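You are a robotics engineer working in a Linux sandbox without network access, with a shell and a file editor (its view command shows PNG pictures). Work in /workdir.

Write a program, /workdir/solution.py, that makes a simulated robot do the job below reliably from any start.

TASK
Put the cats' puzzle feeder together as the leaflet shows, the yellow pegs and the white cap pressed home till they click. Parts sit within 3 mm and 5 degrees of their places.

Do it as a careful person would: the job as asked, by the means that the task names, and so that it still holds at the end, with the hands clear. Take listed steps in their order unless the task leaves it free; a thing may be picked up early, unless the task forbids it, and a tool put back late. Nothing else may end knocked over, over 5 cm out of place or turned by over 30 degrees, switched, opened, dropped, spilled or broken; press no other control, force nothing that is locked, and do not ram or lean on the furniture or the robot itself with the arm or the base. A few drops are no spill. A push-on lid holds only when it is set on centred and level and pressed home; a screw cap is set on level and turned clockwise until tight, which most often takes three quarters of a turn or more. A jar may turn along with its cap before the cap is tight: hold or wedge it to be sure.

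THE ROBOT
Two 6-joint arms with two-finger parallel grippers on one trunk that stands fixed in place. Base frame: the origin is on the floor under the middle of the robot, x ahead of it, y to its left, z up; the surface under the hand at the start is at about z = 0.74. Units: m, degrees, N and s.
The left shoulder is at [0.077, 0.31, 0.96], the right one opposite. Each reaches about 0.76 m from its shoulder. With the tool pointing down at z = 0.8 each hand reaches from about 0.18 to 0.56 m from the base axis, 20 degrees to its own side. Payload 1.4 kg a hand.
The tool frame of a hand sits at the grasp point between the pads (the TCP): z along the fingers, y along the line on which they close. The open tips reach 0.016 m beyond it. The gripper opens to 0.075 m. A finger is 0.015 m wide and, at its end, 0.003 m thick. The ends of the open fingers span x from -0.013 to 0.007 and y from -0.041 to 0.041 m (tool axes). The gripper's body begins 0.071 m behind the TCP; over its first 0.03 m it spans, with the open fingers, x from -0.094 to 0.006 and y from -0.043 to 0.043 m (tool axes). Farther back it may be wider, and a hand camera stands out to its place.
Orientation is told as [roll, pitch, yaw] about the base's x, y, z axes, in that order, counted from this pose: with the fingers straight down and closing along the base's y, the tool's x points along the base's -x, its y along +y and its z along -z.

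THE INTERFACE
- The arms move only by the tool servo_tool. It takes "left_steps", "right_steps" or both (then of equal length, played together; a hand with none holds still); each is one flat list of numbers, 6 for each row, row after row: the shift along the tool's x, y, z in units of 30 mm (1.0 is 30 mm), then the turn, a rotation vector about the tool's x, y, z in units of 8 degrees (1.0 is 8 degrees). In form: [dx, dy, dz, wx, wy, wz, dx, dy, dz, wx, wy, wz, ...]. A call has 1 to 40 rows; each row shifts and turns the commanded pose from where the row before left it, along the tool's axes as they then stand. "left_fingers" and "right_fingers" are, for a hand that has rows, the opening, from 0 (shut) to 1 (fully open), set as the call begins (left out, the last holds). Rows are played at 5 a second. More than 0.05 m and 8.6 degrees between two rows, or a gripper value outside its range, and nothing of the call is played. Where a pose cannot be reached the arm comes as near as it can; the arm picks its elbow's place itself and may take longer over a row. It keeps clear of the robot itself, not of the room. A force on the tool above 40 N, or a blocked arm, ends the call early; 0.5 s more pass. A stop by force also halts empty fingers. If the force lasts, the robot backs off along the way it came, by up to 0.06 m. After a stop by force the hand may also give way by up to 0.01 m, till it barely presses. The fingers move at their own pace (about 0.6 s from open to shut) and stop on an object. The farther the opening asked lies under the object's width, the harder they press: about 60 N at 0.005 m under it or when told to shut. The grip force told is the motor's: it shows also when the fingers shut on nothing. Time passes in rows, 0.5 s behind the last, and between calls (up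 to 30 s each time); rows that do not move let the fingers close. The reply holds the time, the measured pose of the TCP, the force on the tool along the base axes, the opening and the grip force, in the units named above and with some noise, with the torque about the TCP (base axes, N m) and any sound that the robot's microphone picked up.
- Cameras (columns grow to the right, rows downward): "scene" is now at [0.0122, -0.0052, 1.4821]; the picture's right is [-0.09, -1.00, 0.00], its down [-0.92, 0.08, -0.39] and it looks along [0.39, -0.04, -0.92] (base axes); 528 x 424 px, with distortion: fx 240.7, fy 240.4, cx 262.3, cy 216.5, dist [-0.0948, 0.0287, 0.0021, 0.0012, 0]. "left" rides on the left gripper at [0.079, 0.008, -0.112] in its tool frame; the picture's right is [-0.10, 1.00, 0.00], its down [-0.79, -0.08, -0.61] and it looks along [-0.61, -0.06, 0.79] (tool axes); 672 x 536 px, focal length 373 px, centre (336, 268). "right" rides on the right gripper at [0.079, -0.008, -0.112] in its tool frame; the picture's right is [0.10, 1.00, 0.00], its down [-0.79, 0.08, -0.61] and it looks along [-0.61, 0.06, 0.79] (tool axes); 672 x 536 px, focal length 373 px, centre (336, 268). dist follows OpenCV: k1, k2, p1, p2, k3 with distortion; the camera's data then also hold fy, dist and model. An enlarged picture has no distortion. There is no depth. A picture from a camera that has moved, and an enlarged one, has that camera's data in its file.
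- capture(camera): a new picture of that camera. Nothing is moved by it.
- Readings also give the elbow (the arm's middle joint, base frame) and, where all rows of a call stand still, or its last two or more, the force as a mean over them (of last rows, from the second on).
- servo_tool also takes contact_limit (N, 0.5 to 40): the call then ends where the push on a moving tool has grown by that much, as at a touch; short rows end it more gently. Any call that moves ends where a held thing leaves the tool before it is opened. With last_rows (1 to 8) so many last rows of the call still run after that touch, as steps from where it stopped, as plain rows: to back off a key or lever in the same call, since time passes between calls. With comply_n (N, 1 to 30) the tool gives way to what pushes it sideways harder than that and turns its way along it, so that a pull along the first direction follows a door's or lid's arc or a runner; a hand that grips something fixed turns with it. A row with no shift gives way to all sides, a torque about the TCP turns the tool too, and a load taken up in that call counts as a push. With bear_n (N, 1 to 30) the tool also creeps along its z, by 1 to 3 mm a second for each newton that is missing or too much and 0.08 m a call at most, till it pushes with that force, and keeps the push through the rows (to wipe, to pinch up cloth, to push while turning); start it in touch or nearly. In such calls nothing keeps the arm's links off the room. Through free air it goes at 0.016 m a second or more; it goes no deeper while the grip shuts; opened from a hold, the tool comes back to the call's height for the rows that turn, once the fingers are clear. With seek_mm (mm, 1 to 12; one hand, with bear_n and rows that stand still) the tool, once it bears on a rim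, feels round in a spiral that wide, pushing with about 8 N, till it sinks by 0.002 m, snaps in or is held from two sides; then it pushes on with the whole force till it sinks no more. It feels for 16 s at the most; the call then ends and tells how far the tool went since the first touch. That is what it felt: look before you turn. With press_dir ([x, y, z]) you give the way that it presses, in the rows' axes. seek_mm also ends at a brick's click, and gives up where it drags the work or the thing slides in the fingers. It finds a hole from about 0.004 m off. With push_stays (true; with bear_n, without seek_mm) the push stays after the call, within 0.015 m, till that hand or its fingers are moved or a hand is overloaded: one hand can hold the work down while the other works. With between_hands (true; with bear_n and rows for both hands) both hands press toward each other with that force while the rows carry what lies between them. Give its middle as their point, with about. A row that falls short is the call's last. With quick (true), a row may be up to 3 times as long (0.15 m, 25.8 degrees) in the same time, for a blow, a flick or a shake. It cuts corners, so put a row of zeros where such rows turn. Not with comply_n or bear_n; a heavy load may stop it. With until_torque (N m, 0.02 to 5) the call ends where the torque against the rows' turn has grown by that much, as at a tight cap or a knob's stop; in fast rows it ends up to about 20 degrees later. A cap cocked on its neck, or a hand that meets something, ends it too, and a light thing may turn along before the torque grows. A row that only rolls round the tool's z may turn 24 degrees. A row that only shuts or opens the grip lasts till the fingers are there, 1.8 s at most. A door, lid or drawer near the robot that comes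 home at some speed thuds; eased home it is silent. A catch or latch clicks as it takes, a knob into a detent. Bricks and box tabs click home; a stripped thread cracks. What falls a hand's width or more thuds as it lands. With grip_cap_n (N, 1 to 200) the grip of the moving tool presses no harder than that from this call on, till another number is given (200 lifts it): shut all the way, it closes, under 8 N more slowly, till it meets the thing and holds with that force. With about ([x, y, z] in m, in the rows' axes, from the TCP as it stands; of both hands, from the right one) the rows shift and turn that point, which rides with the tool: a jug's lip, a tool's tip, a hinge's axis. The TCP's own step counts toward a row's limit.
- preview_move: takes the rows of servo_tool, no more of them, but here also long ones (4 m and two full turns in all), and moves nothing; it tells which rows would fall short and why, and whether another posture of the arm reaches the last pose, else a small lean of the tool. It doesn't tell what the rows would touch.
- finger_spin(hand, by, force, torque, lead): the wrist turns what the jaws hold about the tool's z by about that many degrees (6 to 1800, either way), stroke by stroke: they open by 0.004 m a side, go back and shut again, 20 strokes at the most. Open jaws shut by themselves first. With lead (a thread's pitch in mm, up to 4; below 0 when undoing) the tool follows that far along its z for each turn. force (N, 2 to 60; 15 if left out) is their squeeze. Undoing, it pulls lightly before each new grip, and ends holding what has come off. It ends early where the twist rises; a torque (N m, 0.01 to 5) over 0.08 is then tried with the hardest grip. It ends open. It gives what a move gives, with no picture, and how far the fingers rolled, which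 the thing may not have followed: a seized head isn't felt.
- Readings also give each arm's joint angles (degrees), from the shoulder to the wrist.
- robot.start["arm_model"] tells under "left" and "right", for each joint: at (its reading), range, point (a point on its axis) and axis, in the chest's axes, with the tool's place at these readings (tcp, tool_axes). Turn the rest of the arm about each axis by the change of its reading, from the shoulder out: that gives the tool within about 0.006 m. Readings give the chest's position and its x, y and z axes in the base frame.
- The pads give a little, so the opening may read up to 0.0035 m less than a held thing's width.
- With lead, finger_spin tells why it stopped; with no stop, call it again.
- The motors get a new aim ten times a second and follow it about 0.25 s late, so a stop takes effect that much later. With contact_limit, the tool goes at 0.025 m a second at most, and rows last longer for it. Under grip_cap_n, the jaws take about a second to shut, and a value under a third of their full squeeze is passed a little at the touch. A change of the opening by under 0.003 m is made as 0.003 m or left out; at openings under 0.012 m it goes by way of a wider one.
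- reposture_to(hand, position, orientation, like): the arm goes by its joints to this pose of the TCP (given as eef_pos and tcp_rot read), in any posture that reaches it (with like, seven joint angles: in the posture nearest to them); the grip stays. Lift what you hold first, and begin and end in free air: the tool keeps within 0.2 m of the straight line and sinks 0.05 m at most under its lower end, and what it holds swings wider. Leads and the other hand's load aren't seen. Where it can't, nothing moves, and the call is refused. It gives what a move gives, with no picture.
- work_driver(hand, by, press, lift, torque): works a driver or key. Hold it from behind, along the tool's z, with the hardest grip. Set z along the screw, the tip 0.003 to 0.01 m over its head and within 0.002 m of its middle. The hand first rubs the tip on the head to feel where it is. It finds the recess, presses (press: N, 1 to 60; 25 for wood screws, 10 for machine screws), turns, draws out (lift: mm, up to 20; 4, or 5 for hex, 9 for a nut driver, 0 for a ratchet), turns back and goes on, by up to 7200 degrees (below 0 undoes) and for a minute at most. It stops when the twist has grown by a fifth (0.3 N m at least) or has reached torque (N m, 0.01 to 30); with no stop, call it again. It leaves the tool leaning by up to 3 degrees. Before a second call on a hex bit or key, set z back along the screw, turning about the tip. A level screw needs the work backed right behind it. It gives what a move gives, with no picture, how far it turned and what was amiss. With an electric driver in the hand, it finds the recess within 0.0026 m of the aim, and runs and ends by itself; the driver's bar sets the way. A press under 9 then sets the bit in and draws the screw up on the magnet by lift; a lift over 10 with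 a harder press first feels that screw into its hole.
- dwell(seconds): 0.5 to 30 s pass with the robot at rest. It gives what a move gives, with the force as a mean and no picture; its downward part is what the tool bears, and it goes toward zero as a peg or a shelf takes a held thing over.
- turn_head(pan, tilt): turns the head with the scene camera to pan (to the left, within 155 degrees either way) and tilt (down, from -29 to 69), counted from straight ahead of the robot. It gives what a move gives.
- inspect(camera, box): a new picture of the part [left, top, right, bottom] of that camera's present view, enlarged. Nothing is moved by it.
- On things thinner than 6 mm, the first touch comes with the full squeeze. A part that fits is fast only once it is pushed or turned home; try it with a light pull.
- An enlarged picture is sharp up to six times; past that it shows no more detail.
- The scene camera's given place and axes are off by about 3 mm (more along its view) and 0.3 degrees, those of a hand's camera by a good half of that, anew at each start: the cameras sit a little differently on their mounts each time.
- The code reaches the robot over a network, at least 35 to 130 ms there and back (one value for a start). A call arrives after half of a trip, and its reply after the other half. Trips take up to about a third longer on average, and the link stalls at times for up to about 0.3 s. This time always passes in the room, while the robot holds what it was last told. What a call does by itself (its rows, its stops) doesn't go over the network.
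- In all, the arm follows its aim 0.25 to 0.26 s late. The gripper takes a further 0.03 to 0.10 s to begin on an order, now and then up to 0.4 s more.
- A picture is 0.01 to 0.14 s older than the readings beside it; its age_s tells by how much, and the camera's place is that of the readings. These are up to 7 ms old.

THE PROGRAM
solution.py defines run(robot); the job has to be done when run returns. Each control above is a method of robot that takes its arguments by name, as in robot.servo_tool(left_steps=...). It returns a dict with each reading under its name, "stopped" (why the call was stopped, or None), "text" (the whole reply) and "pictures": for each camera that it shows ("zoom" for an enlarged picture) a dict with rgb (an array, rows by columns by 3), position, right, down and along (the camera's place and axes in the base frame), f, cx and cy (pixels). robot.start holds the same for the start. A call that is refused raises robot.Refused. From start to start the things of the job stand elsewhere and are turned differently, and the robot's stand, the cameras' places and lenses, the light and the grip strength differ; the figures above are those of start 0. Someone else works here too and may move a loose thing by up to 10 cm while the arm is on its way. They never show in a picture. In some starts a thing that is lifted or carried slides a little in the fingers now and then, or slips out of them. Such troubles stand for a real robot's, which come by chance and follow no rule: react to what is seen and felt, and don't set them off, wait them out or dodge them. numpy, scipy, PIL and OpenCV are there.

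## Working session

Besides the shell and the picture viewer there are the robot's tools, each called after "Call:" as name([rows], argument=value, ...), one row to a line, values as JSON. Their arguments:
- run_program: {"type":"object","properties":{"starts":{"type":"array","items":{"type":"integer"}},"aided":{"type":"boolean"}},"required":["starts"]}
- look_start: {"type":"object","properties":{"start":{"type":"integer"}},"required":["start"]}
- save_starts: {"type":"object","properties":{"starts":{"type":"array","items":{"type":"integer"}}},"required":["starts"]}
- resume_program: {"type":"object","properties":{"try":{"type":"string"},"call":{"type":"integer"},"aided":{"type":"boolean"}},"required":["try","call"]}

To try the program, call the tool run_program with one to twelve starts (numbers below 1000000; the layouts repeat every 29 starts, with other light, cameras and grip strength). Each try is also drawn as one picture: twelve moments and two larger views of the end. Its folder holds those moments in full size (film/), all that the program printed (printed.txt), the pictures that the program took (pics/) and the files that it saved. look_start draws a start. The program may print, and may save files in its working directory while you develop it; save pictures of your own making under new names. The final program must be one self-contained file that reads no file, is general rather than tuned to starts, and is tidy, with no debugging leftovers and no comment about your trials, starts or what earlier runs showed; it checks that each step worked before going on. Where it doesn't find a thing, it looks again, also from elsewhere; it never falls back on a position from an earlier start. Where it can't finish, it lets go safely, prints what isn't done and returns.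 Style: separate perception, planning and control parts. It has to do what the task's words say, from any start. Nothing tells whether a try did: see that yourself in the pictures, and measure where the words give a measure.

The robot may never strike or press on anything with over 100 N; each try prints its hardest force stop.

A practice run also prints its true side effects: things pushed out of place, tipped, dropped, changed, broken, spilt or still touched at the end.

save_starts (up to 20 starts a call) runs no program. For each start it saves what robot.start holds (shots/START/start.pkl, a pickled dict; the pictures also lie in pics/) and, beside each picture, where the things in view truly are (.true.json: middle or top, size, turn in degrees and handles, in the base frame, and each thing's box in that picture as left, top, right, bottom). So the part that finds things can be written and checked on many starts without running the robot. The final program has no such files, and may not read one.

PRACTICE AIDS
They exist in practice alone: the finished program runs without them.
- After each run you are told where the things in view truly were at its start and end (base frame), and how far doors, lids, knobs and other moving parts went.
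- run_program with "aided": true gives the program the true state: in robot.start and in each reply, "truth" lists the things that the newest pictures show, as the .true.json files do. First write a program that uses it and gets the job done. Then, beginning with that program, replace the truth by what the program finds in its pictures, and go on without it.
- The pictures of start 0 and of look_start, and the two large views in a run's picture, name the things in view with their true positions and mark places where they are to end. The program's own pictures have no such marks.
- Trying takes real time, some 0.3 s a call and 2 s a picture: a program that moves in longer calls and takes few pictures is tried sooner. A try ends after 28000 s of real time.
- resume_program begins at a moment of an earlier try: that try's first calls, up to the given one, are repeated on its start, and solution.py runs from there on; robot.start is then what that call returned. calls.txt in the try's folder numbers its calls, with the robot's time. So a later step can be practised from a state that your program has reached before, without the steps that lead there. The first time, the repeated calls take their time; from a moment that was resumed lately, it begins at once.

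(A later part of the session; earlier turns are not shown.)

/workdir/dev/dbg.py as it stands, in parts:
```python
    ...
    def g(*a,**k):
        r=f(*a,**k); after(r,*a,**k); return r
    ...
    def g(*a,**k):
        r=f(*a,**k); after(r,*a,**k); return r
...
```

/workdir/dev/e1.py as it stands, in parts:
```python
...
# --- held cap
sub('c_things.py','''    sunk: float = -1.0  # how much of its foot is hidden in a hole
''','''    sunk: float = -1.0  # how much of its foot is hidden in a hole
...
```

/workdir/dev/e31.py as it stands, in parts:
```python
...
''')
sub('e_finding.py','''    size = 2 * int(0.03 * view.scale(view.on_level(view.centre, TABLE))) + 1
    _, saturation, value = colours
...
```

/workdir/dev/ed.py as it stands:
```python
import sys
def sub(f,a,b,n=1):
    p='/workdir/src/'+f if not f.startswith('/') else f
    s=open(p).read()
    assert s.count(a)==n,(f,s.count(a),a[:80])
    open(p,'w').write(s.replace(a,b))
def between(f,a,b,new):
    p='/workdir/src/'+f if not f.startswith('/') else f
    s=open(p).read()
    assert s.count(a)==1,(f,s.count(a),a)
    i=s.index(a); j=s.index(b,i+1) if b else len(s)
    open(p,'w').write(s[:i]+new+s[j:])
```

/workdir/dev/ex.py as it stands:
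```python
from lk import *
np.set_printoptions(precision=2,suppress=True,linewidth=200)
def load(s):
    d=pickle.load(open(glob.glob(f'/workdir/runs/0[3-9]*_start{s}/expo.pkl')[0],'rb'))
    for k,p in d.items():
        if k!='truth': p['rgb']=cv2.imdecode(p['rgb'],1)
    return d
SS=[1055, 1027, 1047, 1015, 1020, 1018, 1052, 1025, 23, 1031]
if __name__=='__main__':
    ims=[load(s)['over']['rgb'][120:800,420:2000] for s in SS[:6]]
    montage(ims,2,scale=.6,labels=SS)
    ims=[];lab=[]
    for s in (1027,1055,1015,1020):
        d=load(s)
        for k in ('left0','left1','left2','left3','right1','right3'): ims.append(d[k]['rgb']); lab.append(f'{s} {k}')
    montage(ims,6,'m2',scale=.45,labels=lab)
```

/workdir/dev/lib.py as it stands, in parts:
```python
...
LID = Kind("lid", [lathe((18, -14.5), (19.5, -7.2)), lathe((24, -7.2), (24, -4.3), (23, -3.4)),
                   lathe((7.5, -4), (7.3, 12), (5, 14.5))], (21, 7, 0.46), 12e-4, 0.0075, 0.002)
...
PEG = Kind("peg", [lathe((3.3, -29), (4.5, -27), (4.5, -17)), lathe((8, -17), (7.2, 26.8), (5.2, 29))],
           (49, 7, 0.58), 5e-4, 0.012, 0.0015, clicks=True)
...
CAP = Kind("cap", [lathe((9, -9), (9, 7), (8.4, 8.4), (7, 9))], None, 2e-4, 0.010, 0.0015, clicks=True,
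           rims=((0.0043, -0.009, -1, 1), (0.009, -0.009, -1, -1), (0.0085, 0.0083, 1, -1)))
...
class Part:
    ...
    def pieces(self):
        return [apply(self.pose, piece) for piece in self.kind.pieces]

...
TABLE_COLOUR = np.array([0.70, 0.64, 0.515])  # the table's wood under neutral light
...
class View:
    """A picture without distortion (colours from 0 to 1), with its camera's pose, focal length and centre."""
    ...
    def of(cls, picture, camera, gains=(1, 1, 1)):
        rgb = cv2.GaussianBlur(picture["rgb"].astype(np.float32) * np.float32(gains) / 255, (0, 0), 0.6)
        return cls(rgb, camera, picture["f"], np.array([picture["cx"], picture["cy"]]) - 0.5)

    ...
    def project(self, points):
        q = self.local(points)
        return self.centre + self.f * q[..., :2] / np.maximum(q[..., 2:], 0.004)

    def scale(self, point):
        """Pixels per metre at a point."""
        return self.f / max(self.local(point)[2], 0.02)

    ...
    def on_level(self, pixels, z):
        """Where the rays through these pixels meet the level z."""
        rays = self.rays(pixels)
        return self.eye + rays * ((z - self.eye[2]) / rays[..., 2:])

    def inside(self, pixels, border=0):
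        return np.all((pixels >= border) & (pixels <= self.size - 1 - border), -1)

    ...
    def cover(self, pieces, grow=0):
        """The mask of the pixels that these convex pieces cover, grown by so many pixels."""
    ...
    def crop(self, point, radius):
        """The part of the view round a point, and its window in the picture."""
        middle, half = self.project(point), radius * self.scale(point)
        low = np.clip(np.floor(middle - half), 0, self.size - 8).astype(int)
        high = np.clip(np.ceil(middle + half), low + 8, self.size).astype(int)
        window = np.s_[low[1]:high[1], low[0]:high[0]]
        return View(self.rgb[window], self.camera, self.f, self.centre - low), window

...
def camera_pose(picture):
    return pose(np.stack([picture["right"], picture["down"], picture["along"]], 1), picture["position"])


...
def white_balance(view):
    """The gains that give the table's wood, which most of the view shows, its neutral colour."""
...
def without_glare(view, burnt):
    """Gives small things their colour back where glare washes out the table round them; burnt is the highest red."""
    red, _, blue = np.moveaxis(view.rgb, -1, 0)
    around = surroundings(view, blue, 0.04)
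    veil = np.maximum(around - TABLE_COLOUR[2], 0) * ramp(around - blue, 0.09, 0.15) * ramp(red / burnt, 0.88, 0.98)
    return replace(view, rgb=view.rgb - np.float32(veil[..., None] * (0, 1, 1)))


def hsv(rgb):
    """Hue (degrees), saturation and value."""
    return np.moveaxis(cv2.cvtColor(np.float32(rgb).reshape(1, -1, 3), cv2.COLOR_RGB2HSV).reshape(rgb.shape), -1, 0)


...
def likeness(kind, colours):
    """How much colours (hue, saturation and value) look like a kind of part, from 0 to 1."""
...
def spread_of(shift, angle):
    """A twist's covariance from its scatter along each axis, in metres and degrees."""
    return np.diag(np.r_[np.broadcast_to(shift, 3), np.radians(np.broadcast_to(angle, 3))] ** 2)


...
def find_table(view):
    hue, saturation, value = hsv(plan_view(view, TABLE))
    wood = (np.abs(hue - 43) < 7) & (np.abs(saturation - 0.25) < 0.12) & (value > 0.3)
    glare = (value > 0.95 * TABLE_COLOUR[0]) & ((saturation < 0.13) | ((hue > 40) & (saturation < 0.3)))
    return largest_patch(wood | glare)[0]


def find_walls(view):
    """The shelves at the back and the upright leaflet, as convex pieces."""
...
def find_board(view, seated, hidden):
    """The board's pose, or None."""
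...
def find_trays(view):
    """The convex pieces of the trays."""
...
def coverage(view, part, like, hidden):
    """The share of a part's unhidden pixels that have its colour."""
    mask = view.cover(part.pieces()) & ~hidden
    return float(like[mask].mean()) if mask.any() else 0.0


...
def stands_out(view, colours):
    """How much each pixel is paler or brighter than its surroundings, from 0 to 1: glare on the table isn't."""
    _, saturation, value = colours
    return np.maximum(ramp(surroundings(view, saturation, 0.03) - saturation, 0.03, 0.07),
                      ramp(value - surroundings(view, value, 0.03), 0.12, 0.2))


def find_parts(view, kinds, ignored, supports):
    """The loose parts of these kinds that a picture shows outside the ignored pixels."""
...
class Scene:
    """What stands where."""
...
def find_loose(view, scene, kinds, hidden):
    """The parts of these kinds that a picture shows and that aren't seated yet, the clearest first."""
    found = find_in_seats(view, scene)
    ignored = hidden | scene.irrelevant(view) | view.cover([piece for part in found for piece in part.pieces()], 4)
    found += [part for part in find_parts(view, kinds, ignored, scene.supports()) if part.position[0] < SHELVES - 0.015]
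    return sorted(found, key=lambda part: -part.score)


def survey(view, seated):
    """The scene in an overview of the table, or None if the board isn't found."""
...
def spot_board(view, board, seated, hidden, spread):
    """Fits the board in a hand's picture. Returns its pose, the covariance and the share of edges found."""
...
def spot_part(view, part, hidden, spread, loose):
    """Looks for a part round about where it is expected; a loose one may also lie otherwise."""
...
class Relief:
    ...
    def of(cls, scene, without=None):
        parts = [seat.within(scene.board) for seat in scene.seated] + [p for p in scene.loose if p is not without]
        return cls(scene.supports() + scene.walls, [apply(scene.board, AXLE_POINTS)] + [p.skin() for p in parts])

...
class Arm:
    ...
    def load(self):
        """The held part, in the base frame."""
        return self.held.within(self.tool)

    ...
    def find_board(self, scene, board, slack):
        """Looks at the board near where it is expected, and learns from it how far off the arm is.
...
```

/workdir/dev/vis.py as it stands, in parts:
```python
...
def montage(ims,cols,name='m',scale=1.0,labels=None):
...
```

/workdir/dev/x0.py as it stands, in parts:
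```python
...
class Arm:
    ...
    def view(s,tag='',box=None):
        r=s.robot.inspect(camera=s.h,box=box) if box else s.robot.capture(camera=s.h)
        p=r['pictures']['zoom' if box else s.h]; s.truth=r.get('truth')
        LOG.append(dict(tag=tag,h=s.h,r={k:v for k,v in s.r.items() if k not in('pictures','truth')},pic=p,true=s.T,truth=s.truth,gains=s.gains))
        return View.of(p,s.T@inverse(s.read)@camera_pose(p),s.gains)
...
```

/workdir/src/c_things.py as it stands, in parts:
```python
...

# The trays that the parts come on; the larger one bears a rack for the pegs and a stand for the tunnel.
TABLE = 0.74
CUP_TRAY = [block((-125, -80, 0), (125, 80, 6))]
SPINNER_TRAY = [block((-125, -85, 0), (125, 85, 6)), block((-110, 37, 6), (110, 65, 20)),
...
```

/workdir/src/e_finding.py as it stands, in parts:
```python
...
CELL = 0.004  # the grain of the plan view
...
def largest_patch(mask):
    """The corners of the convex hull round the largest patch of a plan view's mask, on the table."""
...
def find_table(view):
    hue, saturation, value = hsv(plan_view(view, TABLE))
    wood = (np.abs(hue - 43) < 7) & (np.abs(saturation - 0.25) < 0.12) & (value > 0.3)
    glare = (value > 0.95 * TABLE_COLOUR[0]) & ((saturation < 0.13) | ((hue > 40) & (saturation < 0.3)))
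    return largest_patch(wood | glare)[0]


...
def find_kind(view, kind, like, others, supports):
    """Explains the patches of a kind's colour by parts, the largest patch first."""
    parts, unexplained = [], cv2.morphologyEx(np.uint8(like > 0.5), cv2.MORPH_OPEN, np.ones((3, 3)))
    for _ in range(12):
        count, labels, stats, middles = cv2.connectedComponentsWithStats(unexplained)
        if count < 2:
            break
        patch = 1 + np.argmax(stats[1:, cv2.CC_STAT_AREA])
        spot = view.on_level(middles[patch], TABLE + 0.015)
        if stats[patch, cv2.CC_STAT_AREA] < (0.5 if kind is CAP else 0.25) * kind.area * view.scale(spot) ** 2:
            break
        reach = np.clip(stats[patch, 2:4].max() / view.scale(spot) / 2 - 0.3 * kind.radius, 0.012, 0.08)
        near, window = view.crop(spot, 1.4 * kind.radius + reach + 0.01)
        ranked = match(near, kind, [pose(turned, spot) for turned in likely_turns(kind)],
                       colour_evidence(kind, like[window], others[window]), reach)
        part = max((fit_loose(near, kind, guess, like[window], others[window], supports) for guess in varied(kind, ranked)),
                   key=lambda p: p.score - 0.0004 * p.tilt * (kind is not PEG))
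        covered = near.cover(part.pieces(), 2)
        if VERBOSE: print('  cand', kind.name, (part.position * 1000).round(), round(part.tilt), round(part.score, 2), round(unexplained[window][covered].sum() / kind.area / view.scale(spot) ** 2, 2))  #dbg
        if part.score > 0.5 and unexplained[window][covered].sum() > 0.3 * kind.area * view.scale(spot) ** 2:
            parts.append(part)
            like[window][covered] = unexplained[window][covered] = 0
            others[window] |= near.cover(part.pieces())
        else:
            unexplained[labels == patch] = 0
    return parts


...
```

View /workdir/v/m.png

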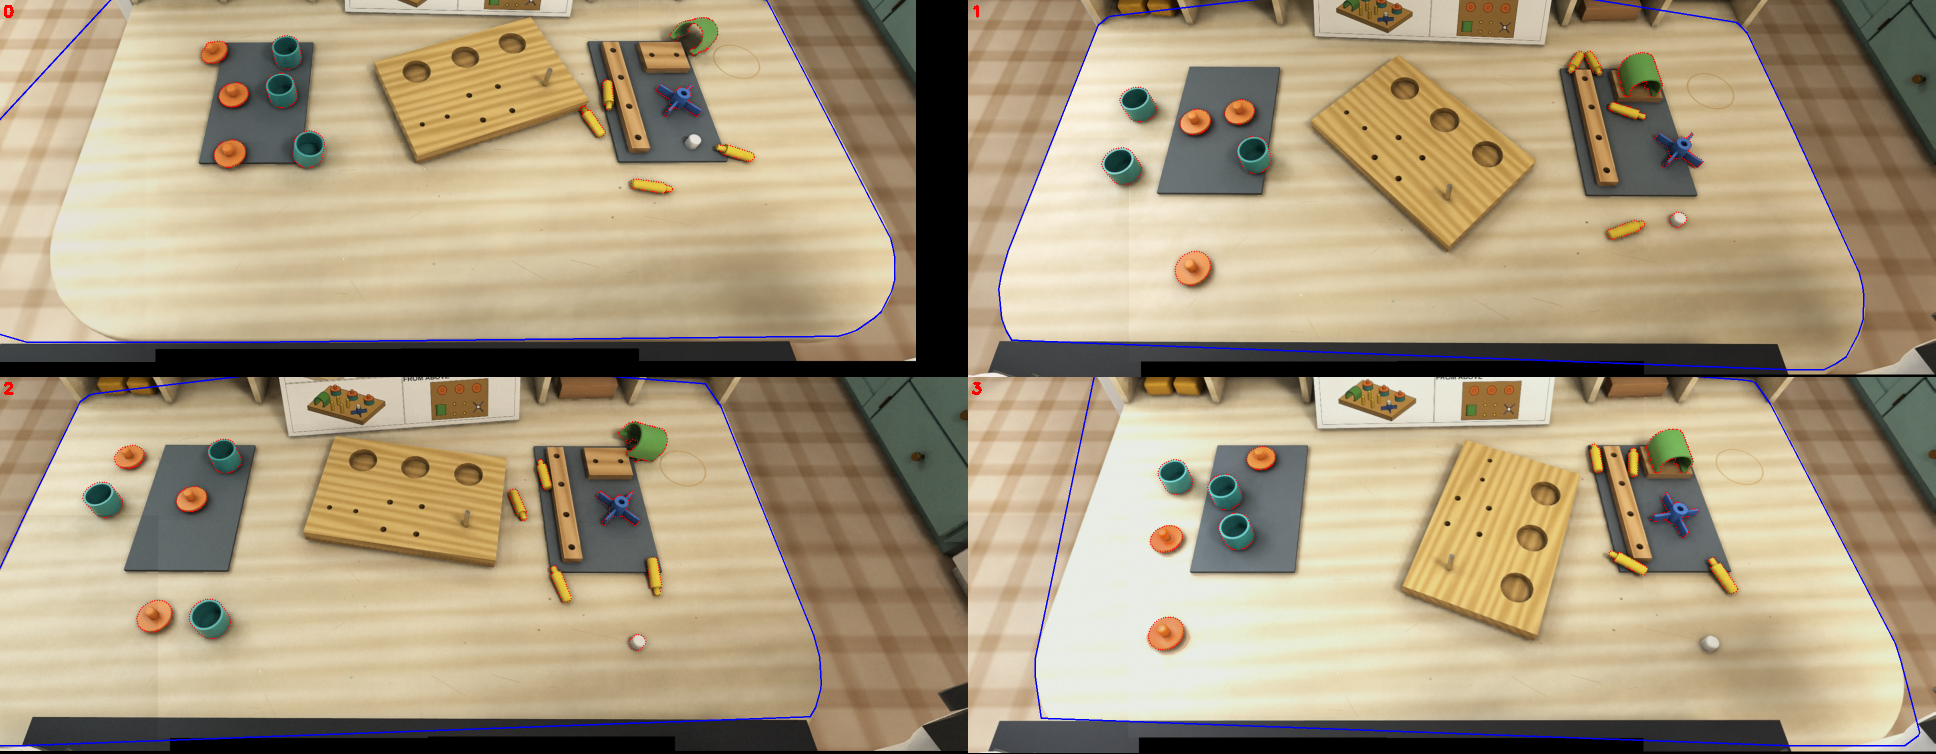

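```bash
cd /workdir/dev && cat > ex3.py <<'E'
from ex import *
import lib
ims=[]
for s in (1055,1025,23,1027):
    d=load(s); p=d['over']; raw=View.of(p,camera_pose(p)); g=white_balance(raw)
    v=without_glare(View.of(p,raw.camera,g),g[0])
    t=[t for t in d['truth'].values() if 'cap' in t['name']][0]; pos=np.array(t.get('middle',t.get('top')))
    near,w=v.crop(pos,.035); c=hsv(v.rgb); like=likeness(CAP,c); so=stands_out(v,c)
    print(s,pos,'area',((like*so)[w]>.5).sum()/v.scale(pos)**2/CAP.area)
    lib.VERBOSE=True
    ign=np.ones(v.rgb.shape[:2],bool); ign[w]=0
    find_parts(v,[CAP],ign,find_trays(v))
    ims+=[np.uint8(np.clip(near.rgb*300,0,255)),np.uint8(like[w]*255),np.uint8(so[w]*255)]
montage(ims,6,scale=2.5)
E
python3 ex3.py
```

```text
1055 None area nan
1025 None area nan
23 None area nan
1027 None area nan/workdir/dev/lib.py:474: RuntimeWarning: invalid value encountered in cast
  low = np.clip(np.floor(middle - half), 0, self.size - 8).astype(int)
/workdir/dev/lib.py:475: RuntimeWarning: invalid value encountered in cast
  high = np.clip(np.ceil(middle + half), low + 8, self.size).astype(int)
Traceback (most recent call last):
  File "/workdir/dev/ex3.py", line 14, in <module>
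    montage(ims,6,scale=2.5)
    ~~~~~~~^^^^^^^^^^^^^^^^^
  File "/workdir/dev/vis.py", line 3, in montage
    ims=[cv2.resize(i,None,fx=scale,fy=scale,interpolation=cv2.INTER_AREA if scale<1 else cv2.INTER_CUBIC) for i in ims]
         ~~~~~~~~~~^^^^^^^^^^^^^^^^^^^^^^^^^^^^^^^^^^^^^^^^^^^^^^^^^^^^^^^^^^^^^^^^^^^^^^^^^^^^^^^^^^^^^^^
cv2.error: OpenCV(4.12.0) /io/opencv/modules/imgproc/src/resize.cpp:4208: error: (-215:Assertion failed) !ssize.empty() in function 'resize'
```

View /workdir/v/m.png

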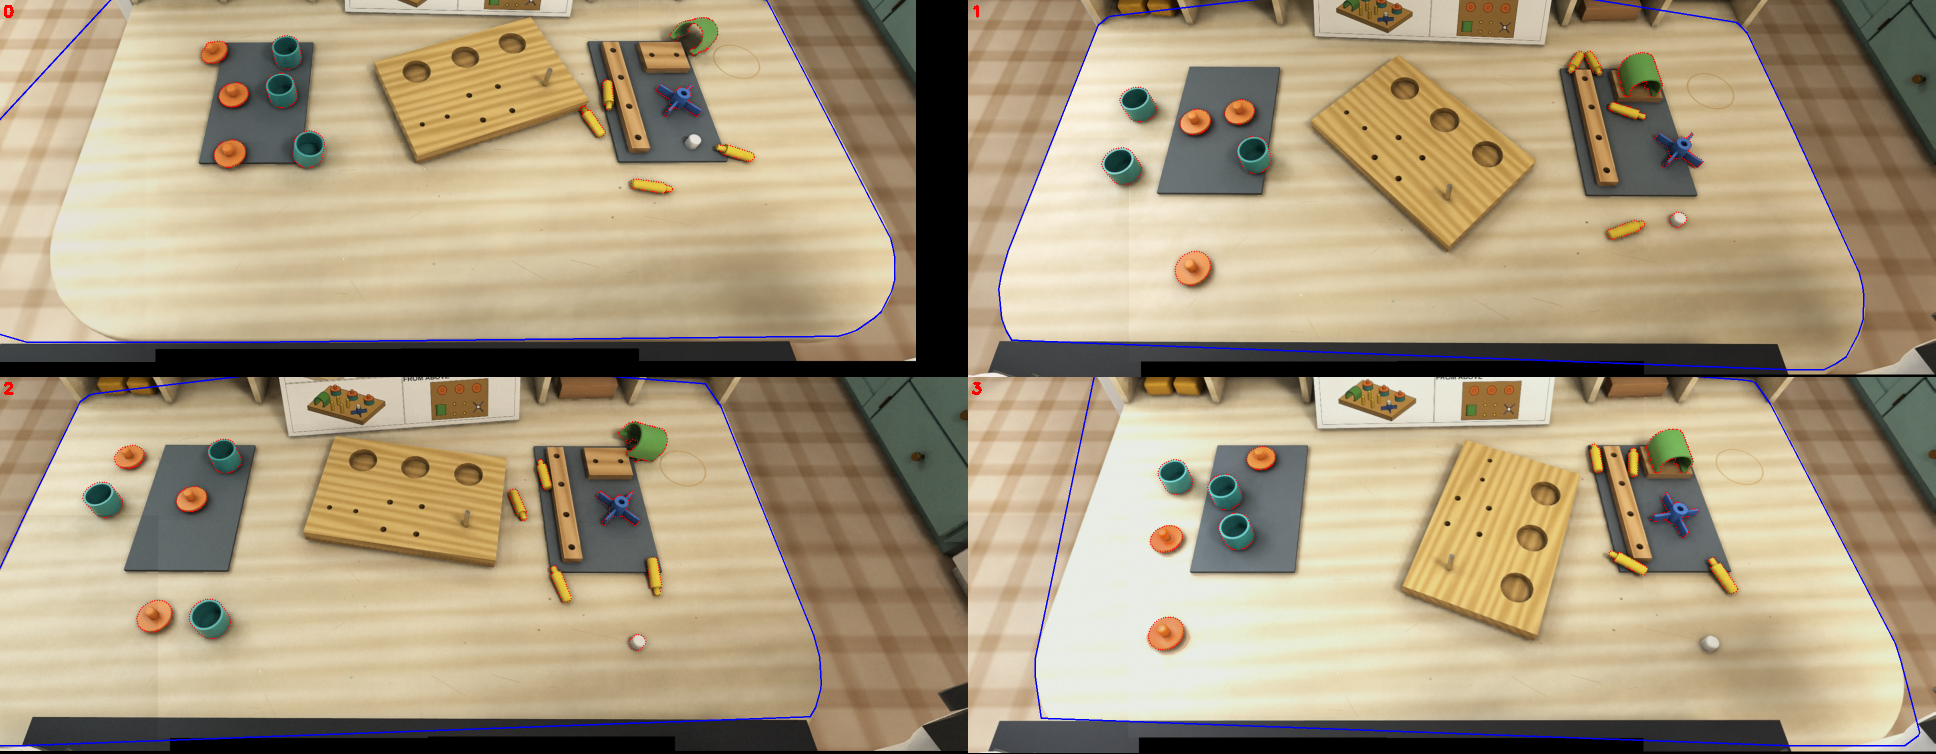

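```bash
cd /workdir/dev && cat > ex3.py <<'E'
from ex import *
import lib
for s,pos in ((1055,(.485,-.47,.755)),(1025,(.417,-.477,.749)),(23,(.29,-.449,.749))):
    d=load(s); p=d['over']; raw=View.of(p,camera_pose(p)); g=white_balance(raw)
    v=without_glare(View.of(p,raw.camera,g),g[0]); pos=np.array(pos)
    near,w=v.crop(pos,.035); c=hsv(v.rgb); like=likeness(CAP,c); so=stands_out(v,c)
    print(s,pos,'area',((like*so)[w]>.5).sum()/v.scale(pos)**2/CAP.area)
    lib.VERBOSE=True
    ign=np.ones(v.rgb.shape[:2],bool); ign[w]=0
    find_parts(v,[CAP],ign,find_trays(v))
    print('whole'); sc=Scene(find_board(v,[],v.cover([])), [], [], find_trays(v), find_walls(v), find_table(v)); find_loose(v,sc,[CAP],v.cover([]))
E
python3 ex3.py
```

```text
1055 [ 0.48 -0.47  0.76] area 1.5074145661921388
  cand cap [ 485. -472.  756.] 6 0.92 1.5
whole
  in seat cup 0.11
  in seat cup 0.14
  in seat cup 0.11
  cand cap [294. 449. 788.] 5 0.24 1.44
  cand cap [309. 475. 750.] 111 0.28 1.43
  cand cap [314. 373. 749.] 90 0.17 1.33
  cand cap [403. 427. 750.] 91 0.19 1.3
  cand cap [571. 665. 749.] 4 0.19 1.93
  cand cap [523. 484. 749.] 91 0.07 1.81
  cand cap [360. 358. 750.] 1 0.1 1.16
  cand cap [272. 461. 748.] 103 0.29 1.24
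  cand cap [790. 508. 750.] 80 0.3 2.31
  cand cap [348. 480. 749.] 113 0.17 1.52
  cand cap [397. 479. 749.] 8 0.16 1.32
  cand cap [437. 479. 749.] 6 0.24 1.5
1025 [ 0.42 -0.48  0.75] area 2.0394026393369464
  cand cap [ 413. -490.  749.] 177 0.94 1.28
  cand cap [ 417. -447.  749.] 1 0.13 0.71
whole
  in seat cup 0.21
  in seat cup 0.21
  in seat cup 0.29
  cand cap [312. 465. 750.] 113 0.31 1.4
  cand cap [275. 449. 748.] 86 0.2 1.45
  cand cap [ 423. -561.  749.] 93 0.1 1.35
  cand cap [ 315. -703.  751.] 18 0.19 2.04
  cand cap [ 355. -708.  750.] 26 0.13 1.35
  cand cap [790. 497. 750.] 81 0.31 2.41
  cand cap [ 266. -687.  750.] 117 0.27 1.53
  cand cap [350. 468. 749.] 11 0.16 1.77
  cand cap [ 393. -707.  751.] 28 0.23 1.09
  cand cap [272. 450. 751.] 104 0.32 0.0
  cand cap [317. 358. 749.] 87 0.12 1.1
  cand cap [ 466. -707.  752.] 30 0.16 1.08
23 [ 0.29 -0.45  0.75] area 1.39163239043988
  cand cap [ 293. -447.  749.] 3 0.93 1.38
whole
  in seat cup 0.06
  in seat cup 0.2
  in seat cup 0.29
  cand cap [215.  67. 749.] 91 0.31 1.08
  cand cap [216.  69. 749.] 92 0.23 0.0
  cand cap [338. 137. 749.] 2 0.05 1.4
  cand cap [338. 137. 749.] 1 0.06 0.0
  cand cap [474. -12. 750.] 2 0.07 1.02
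  cand cap [787. 526. 750.] 90 0.33 2.12
  cand cap [474. -18. 748.] 88 0.13 0.95
  cand cap [ 274. -691.  750.] 77 0.22 1.88
  cand cap [330. 183. 749.] 92 0.19 1.02
  cand cap [ 394. -695.  750.] 69 0.19 1.71
  cand cap [ 353. -692.  751.] 30 0.18 1.42
  cand cap [ 227. -673.  750.] 106 0.22 1.79
```

```bash
cd /workdir/dev && cat > e32.py <<'E'
from ed import *
sub('e_finding.py','''    """Explains the patches of a kind's colour by parts, the largest patch first."""
''','''    """Explains the patches of a kind's colour by parts: the largest patch first, or for the cap the roundest."""
''')
sub('e_finding.py','''    for _ in range(12):
        count, labels, stats, middles = cv2.connectedComponentsWithStats(unexplained)
        if count < 2:
            break
        patch = 1 + np.argmax(stats[1:, cv2.CC_STAT_AREA])
        spot = view.on_level(middles[patch], TABLE + 0.015)
        if stats[patch, cv2.CC_STAT_AREA] < (0.5 if kind is CAP else 0.25) * kind.area * view.scale(spot) ** 2:
            break
        reach = np.clip(stats[patch, 2:4].max() / view.scale(spot) / 2 - 0.3 * kind.radius, 0.012, 0.08)
''','''    for _ in range(14):
        count, labels, stats, middles = cv2.connectedComponentsWithStats(unexplained)
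        areas, lengths = stats[:, cv2.CC_STAT_AREA], stats[:, 2:4].max(1)
        spots, least = view.on_level(middles, TABLE + 0.015), (0.5 if kind is CAP else 0.25) * kind.area
        patches = [i for i in range(1, count) if areas[i] > least * view.scale(spots[i]) ** 2]
        if not patches or (kind is CAP and any(part.score > 0.8 for part in parts)):
            break
        patch = max(patches, key=lambda i: areas[i] / lengths[i] ** 2 if kind is CAP else areas[i])
        spot = spots[patch]
        reach = np.clip(lengths[patch] / view.scale(spot) / 2 - 0.3 * kind.radius, 0.012, 0.08)
''')
sub('e_finding.py','''    glare = (value > 0.95 * TABLE_COLOUR[0]) & ((saturation < 0.13) | ((hue > 40) & (saturation < 0.3)))
    return largest_patch(wood | glare)[0]
''','''    wood |= (value > 0.95 * TABLE_COLOUR[0]) & ((saturation < 0.13) | ((hue > 40) & (saturation < 0.3)))  # in glare
    wood[:, np.argmax(wood.mean(0) > 0.5) + int(TABLE_WIDTH / CELL):] = False  # the floor may be as bright
    return largest_patch(wood)[0]
''')
sub('c_things.py','TABLE = 0.74\n','')
sub('c_things.py','''# The trays that the parts''','''TABLE, TABLE_WIDTH = 0.74, 1.2

# The trays that the parts''')
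sub('c_things.py','''    if False''','''''') if 0 else None
E
python3 e32.py && cd .. && python3 dev/build.py dev/dbg.py && cd dev && python3 ex2.py | grep -v head | cut -c1-90,130- ; python3 ex3.py | grep -A4 whole | grep -v seat; cat ../src/f_hands.py | sed -n 95,203p
```

```text
    {'cup': 3, 'lid': 3, 'tunnel': 1, 'peg': 4, 'spinner': 1, 'cap': 1} min score [] table
    {'cup': 3, 'lid': 3, 'tunnel': 1, 'peg': 4, 'spinner': 1, 'cap': 1} min score [('peg', [0.86 0.52] 4 2
    {'cup': 3, 'lid': 3, 'tunnel': 1, 'peg': 4, 'spinner': 1, 'cap': 1} min score [('peg',0.79))] table [ 0.16 -0.69] [0.86 0.59] 4 2
    {'cup': 3, 'lid': 3, 'tunnel': 1, 'peg': 4, 'spinner': 1, 'cap': 1} min score [('peg', [0.86 0.54] 4 2
    {'cup': 3, 'lid': 3, 'tunnel': 1, 'peg': 4, 'spinner': 1, 'cap': 1} min score [('peg', [0.86 0.64] 4 2
    {'cup': 3, 'lid': 3, 'tunnel': 1, 'peg': 4, 'spinner': 1, 'cap': 1} min score [('peg',0.78))] table [ 0.16 -0.62] [0.86 0.58] 4 2
    {'cup': 3, 'lid': 3, 'tunnel': 1, 'peg': 4, 'spinner': 1, 'cap': 1} min score [('peg', [0.86 0.58] 4 2
    {'cup': 3, 'lid': 3, 'tunnel': 1, 'peg': 4, 'spinner': 1, 'cap': 1} min score [('peg', [0.86 0.48] 4 2
    {'cup': 3, 'lid': 3, 'tunnel': 1, 'peg': 4, 'spinner': 1, 'cap': 1} min score [] table
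    {'cup': 3, 'lid': 3, 'tunnel': 1, 'peg': 4, 'spinner': 1, 'cap': 1} min score [('peg', [0.86 0.62] 4 2
whole
  cand cap [ 485. -472.  756.] 6 0.92 1.5
--
whole
  cand cap [400. 468. 750.] 11 0.14 1.16
--
whole
  cand cap [ 227. -673.  750.] 106 0.22 1.79

def hand_mask(view, tool, width):
    return view.cover([apply(tool, piece) for piece in hand_pieces(width)], 0.0007 * view.scale(tool[:3, 3]) + 1)


def slide_board(view, board, seated, hidden, reach):
    """Turns the board about the camera, by so many pixels at most, to where its edges best meet the picture's."""
    brightness = np.log(cv2.GaussianBlur(view.rgb.sum(2), (0, 0), 2) + 0.05)
    yellowness = np.log(cv2.GaussianBlur((view.rgb[..., 0] + 0.02) / (view.rgb[..., 2] + 0.02), (0, 0), 2))
    slopes = [[np.pad(g * ~hidden, 2 * reach) for g in np.gradient(image)] for image in (brightness, -yellowness)]
    shifts = np.arange(-reach, reach + 1, 2)

    def swung(rotvec):
        return view.camera @ pose(turn(rotvec)) @ inverse(view.camera)
    best = (-np.inf, board)
    for roll, nearer in itertools.product(np.radians(np.arange(-4, 5) * reach / 32), np.array([-1, 0, 1]) * reach / 8000):
        guess = shifted(swung(roll * Z) @ board, nearer * view.camera[:3, 2])
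        total = -0.0002 * np.float32(np.add.outer(shifts ** 2, shifts ** 2)) * (64 / reach) ** 2
        outlines = board_circles(view, guess, seated, 8), rectangle_rim(view, guess, BOARD_HALF, BOARD_TOP, 0.008)
        for (points, normals), (down, right) in zip(outlines, slopes):
            pixels = view.project(points)
            seen = view.inside(pixels, 1 - reach) & (view.local(points)[:, 2] > 0.03)
            for (x, y), (nx, ny) in zip(pixels[seen].astype(int) + reach, np.float32(normals[seen])):
                window = np.s_[y:y + 2 * reach + 1:2, x:x + 2 * reach + 1:2]
                total += np.clip(right[window] * nx + down[window] * ny, -0.05, 0.05)
        _, score, _, (x, y) = cv2.minMaxLoc(total)
        if score > best[0]:
            best = (score, swung(np.array([-shifts[y], shifts[x], 0]) / view.f) @ guess)
    return best[1]


def spot_board(view, board, seated, hidden, spread):
    """Fits the board in a hand's picture. Returns its pose, the covariance and the share of edges found."""
    def fit(start):
        seen, remaining, edges = refine(start, lambda b, reach: board_edges(view, b, seated, reach, hidden), spread,
                                        (0.005, 0.003, 0.002, 0.0012, 0.0008), board)
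        found, looked = agreement(edges)
        return seen, remaining, found / (looked + 10)
    fits = [fit(board)]
    if fits[0][2] < 0.75:
        unsure = np.sqrt(np.trace(spread[3:, 3:])) > 0.03
        fits.append(fit(slide_board(view, board, seated, hidden, 80 if unsure else 40)))
    return max(fits, key=lambda f: f[2])


def polish(view, part, hidden, spread, reaches, expected=None):
    """Fits a part near its pose; its score is the share of edges found."""
    seen, _, edges = refine(part.pose, lambda p, reach: part_edges(view, replace(part, pose=p), reach, hidden),
                            spread, reaches, expected)
    found, looked = agreement(edges)
    return replace(part, pose=seen, score=found / (looked + 4))


def look_alikes(part):
    """The other orientations that a part may have when it seems to lie so."""
    if part.kind is PEG and part.tilt > 45:
        return [rot(Z, 180) @ part.pose[:3, :3]]
    if part.kind is CAP:
        return resting_turns(CAP)[:2] + resting_turns(CAP)[2::3]
    return [np.eye(3)] if part.kind is LID and part.tilt > 8 else []


def spot_part(view, part, hidden, spread, loose):
    """Looks for a part round about where it is expected; a loose one may also lie otherwise."""
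    kind = part.kind
    near, window = view.crop(part.position, 1.5 * kind.radius + 0.03)
    like, hidden = likeness(kind, hsv(near.rgb)), hidden[window]
    if kind is CAP:
        like *= stands_out(near, hsv(near.rgb))

    def matches(turns):
        guesses = [pose(turned, part.position) for turned in turns]
        return match(near, kind, guesses, colour_evidence(kind, like, hidden), 0.022) if guesses else []

    def fit(start, bonus=0.0):
        reaches = (0.006, 0.004, 0.003, 0.002, 0.001)[2 * (kind is CAP):]
        seen = polish(near, replace(part, pose=start), hidden, spread, reaches, pose(start[:3, :3], part.position))
        return replace(seen, score=bonus + rating(near, seen, part_edges(near, seen, 0.001, hidden), like, hidden, 7e-4))
    fits = [fit(part.pose, 0.04), fit(matches([part.pose[:3, :3]])[0][1], 0.04)]
    if loose:
        fits += [fit(start) for _, start in matches(look_alikes(part))]
        if max(p.score for p in fits) < 0.72 and kind is not CAP:
            fits += [fit(start, -0.04) for start in varied(kind, matches(likely_turns(kind)))]
    return max(fits, key=lambda p: p.score)


def spot_held(view, tool, held, hidden, slack):
    """Fits a part in the fingers, which may have slid or swung about the line on which they close.

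    held and the result are given in the tool's frame; slack scales how far it may have moved.
    """
    frame = np.kron(np.eye(2), tool[:3, :3])
    spread = frame @ spread_of((0.002 * slack, 0.0005, 0.002 * slack), (1, 4 * slack, 1.5)) @ frame.T
    part, reaches = held.within(tool), (0.004, 0.003, 0.002, 0.001, 0.0006)

    def support(candidate):
        return agreement(part_edges(view, candidate, 0.0006, hidden))[0]
    seen = polish(view, part, hidden, spread, reaches[2 * (slack < 1 or held.kind is CAP):])
    if seen.score < 0.7:
        swung = [turned_about(part.pose, apply(tool, 0.008 * Z), rot(tool[:3, 1], a)) for a in range(-40, 41, 10)]
        evidence = colour_evidence(held.kind, likeness(held.kind, hsv(view.rgb)), hidden)
        for start in [part.pose] + [start for _, start in match(view, held.kind, swung, evidence, 0.015)[:4]]:
            slid = shifted(start, -tool[:3, 1] * ((start - part.pose)[:3, 3] @ tool[:3, 1]))
            other = polish(view, replace(part, pose=slid), hidden, spread, reaches)
            if other.score > seen.score + 0.1 and support(other) > support(seen):
                seen = other
    return seen.within(inverse(tool))
```

```bash
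cd /workdir/dev && cat > ex4.py <<'E'
from ex import *
ims=[]
for s in SS:
    d=load(s); p=d['over']; raw=View.of(p,camera_pose(p)); g=white_balance(raw)
    sc=survey(without_glare(View.of(p,raw.camera,g),g[0]),[]); o=[]
    for side in('left','right'):
        p=d[side+'0']; gh=white_balance(View.of(p,camera_pose(p)))
        for i in '123':
            p=d[side+i]; v=View.of(p,camera_pose(p),gh)
            hid=cv2.dilate(np.uint8(cv2.morphologyEx(np.uint8((v.rgb.max(2)<.33)&(hsv(v.rgb)[1]<.3)),cv2.MORPH_OPEN,np.ones((5,5)))),np.ones((3,3)))>0; hid[:190]=0; hid[330:]=1
            if i=='3': o.append(f"board {spot_board(v,sc.board,[],hid,spread_of(.01,3))[2]:.2f}"); continue
            for part in sc.loose:
                px=v.project(part.position)
                if v.inside(px,40) and px[1]<250 and part.kind in(LID,PEG):
                    seen=spot_part(v,part,hid,spread_of(.01,6),True); o.append(f"{part.kind.name} {seen.score:.2f}/{coverage(v,seen,likeness(part.kind,hsv(v.rgb)),hid):.2f}")
                    if s==1027 and part.kind is LID: m=v.cover(seen.pieces()); print(np.percentile(hsv(v.rgb)[:,m],[10,50,90],axis=1).T.ravel(),gh)
    print(s,*o)
E
python3 ex4.py
```

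```text
1055 lid 0.98/0.97 lid 0.48/1.00 lid 1.04/0.98 board 0.66 peg 0.86/0.80 peg 0.86/0.89 peg 0.80/0.82 peg 0.87/0.89 board 0.94
[25.11 37.47 41.33  0.58  0.62  0.72  0.72  0.78  0.78] [0.78 0.81 0.81]
[26.13 37.39 44.32  0.39  0.55  0.68  0.74  0.78  0.78] [0.78 0.81 0.81]
[23.13 30.3  35.73  0.54  0.68  0.75  0.61  0.78  0.78] [0.78 0.81 0.81]
1027 lid 0.72/0.25 lid 0.65/0.18 lid 0.71/0.55 board 0.84 peg 0.78/0.86 peg 0.81/0.82 peg 0.87/0.89 board 0.93
1047 lid 1.04/0.96 lid 1.02/0.94 lid 1.04/0.96 board 0.96 peg 0.79/0.78 peg 0.93/0.91 peg 0.83/0.87 peg 0.83/0.80 board 0.94
1015 lid 0.86/1.00 lid 1.03/0.97 board 0.81 peg 0.87/0.88 peg 0.91/0.92 board 0.95
1020 lid 0.92/0.69 lid 1.01/0.92 board 0.83 peg 0.85/0.85 peg 0.87/0.84 peg 0.60/0.73 board 0.90
1018 lid 1.02/0.96 lid 1.03/0.97 board 0.95 peg 0.82/0.84 peg 0.89/0.92 peg 0.81/0.78 peg 0.85/0.92 board 0.93
1052 lid 0.99/0.95 lid 1.02/0.99 board 0.95 peg 0.41/0.91 peg 0.80/0.75 peg 0.63/0.83 board 0.89
1025 lid 1.05/0.98 lid 1.00/0.99 lid 1.03/0.99 board 0.94 peg 0.91/0.85 board 0.94
23 lid 1.01/0.93 lid 0.99/0.86 lid 0.92/0.76 board 0.49 peg 0.82/0.89 peg 0.78/0.72 board 0.93
1031 lid 0.86/0.58 lid 0.49/1.00 lid 0.83/0.51 board 0.95 peg 0.87/0.86 peg 0.76/0.83 peg 0.76/0.82 board 0.85
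```

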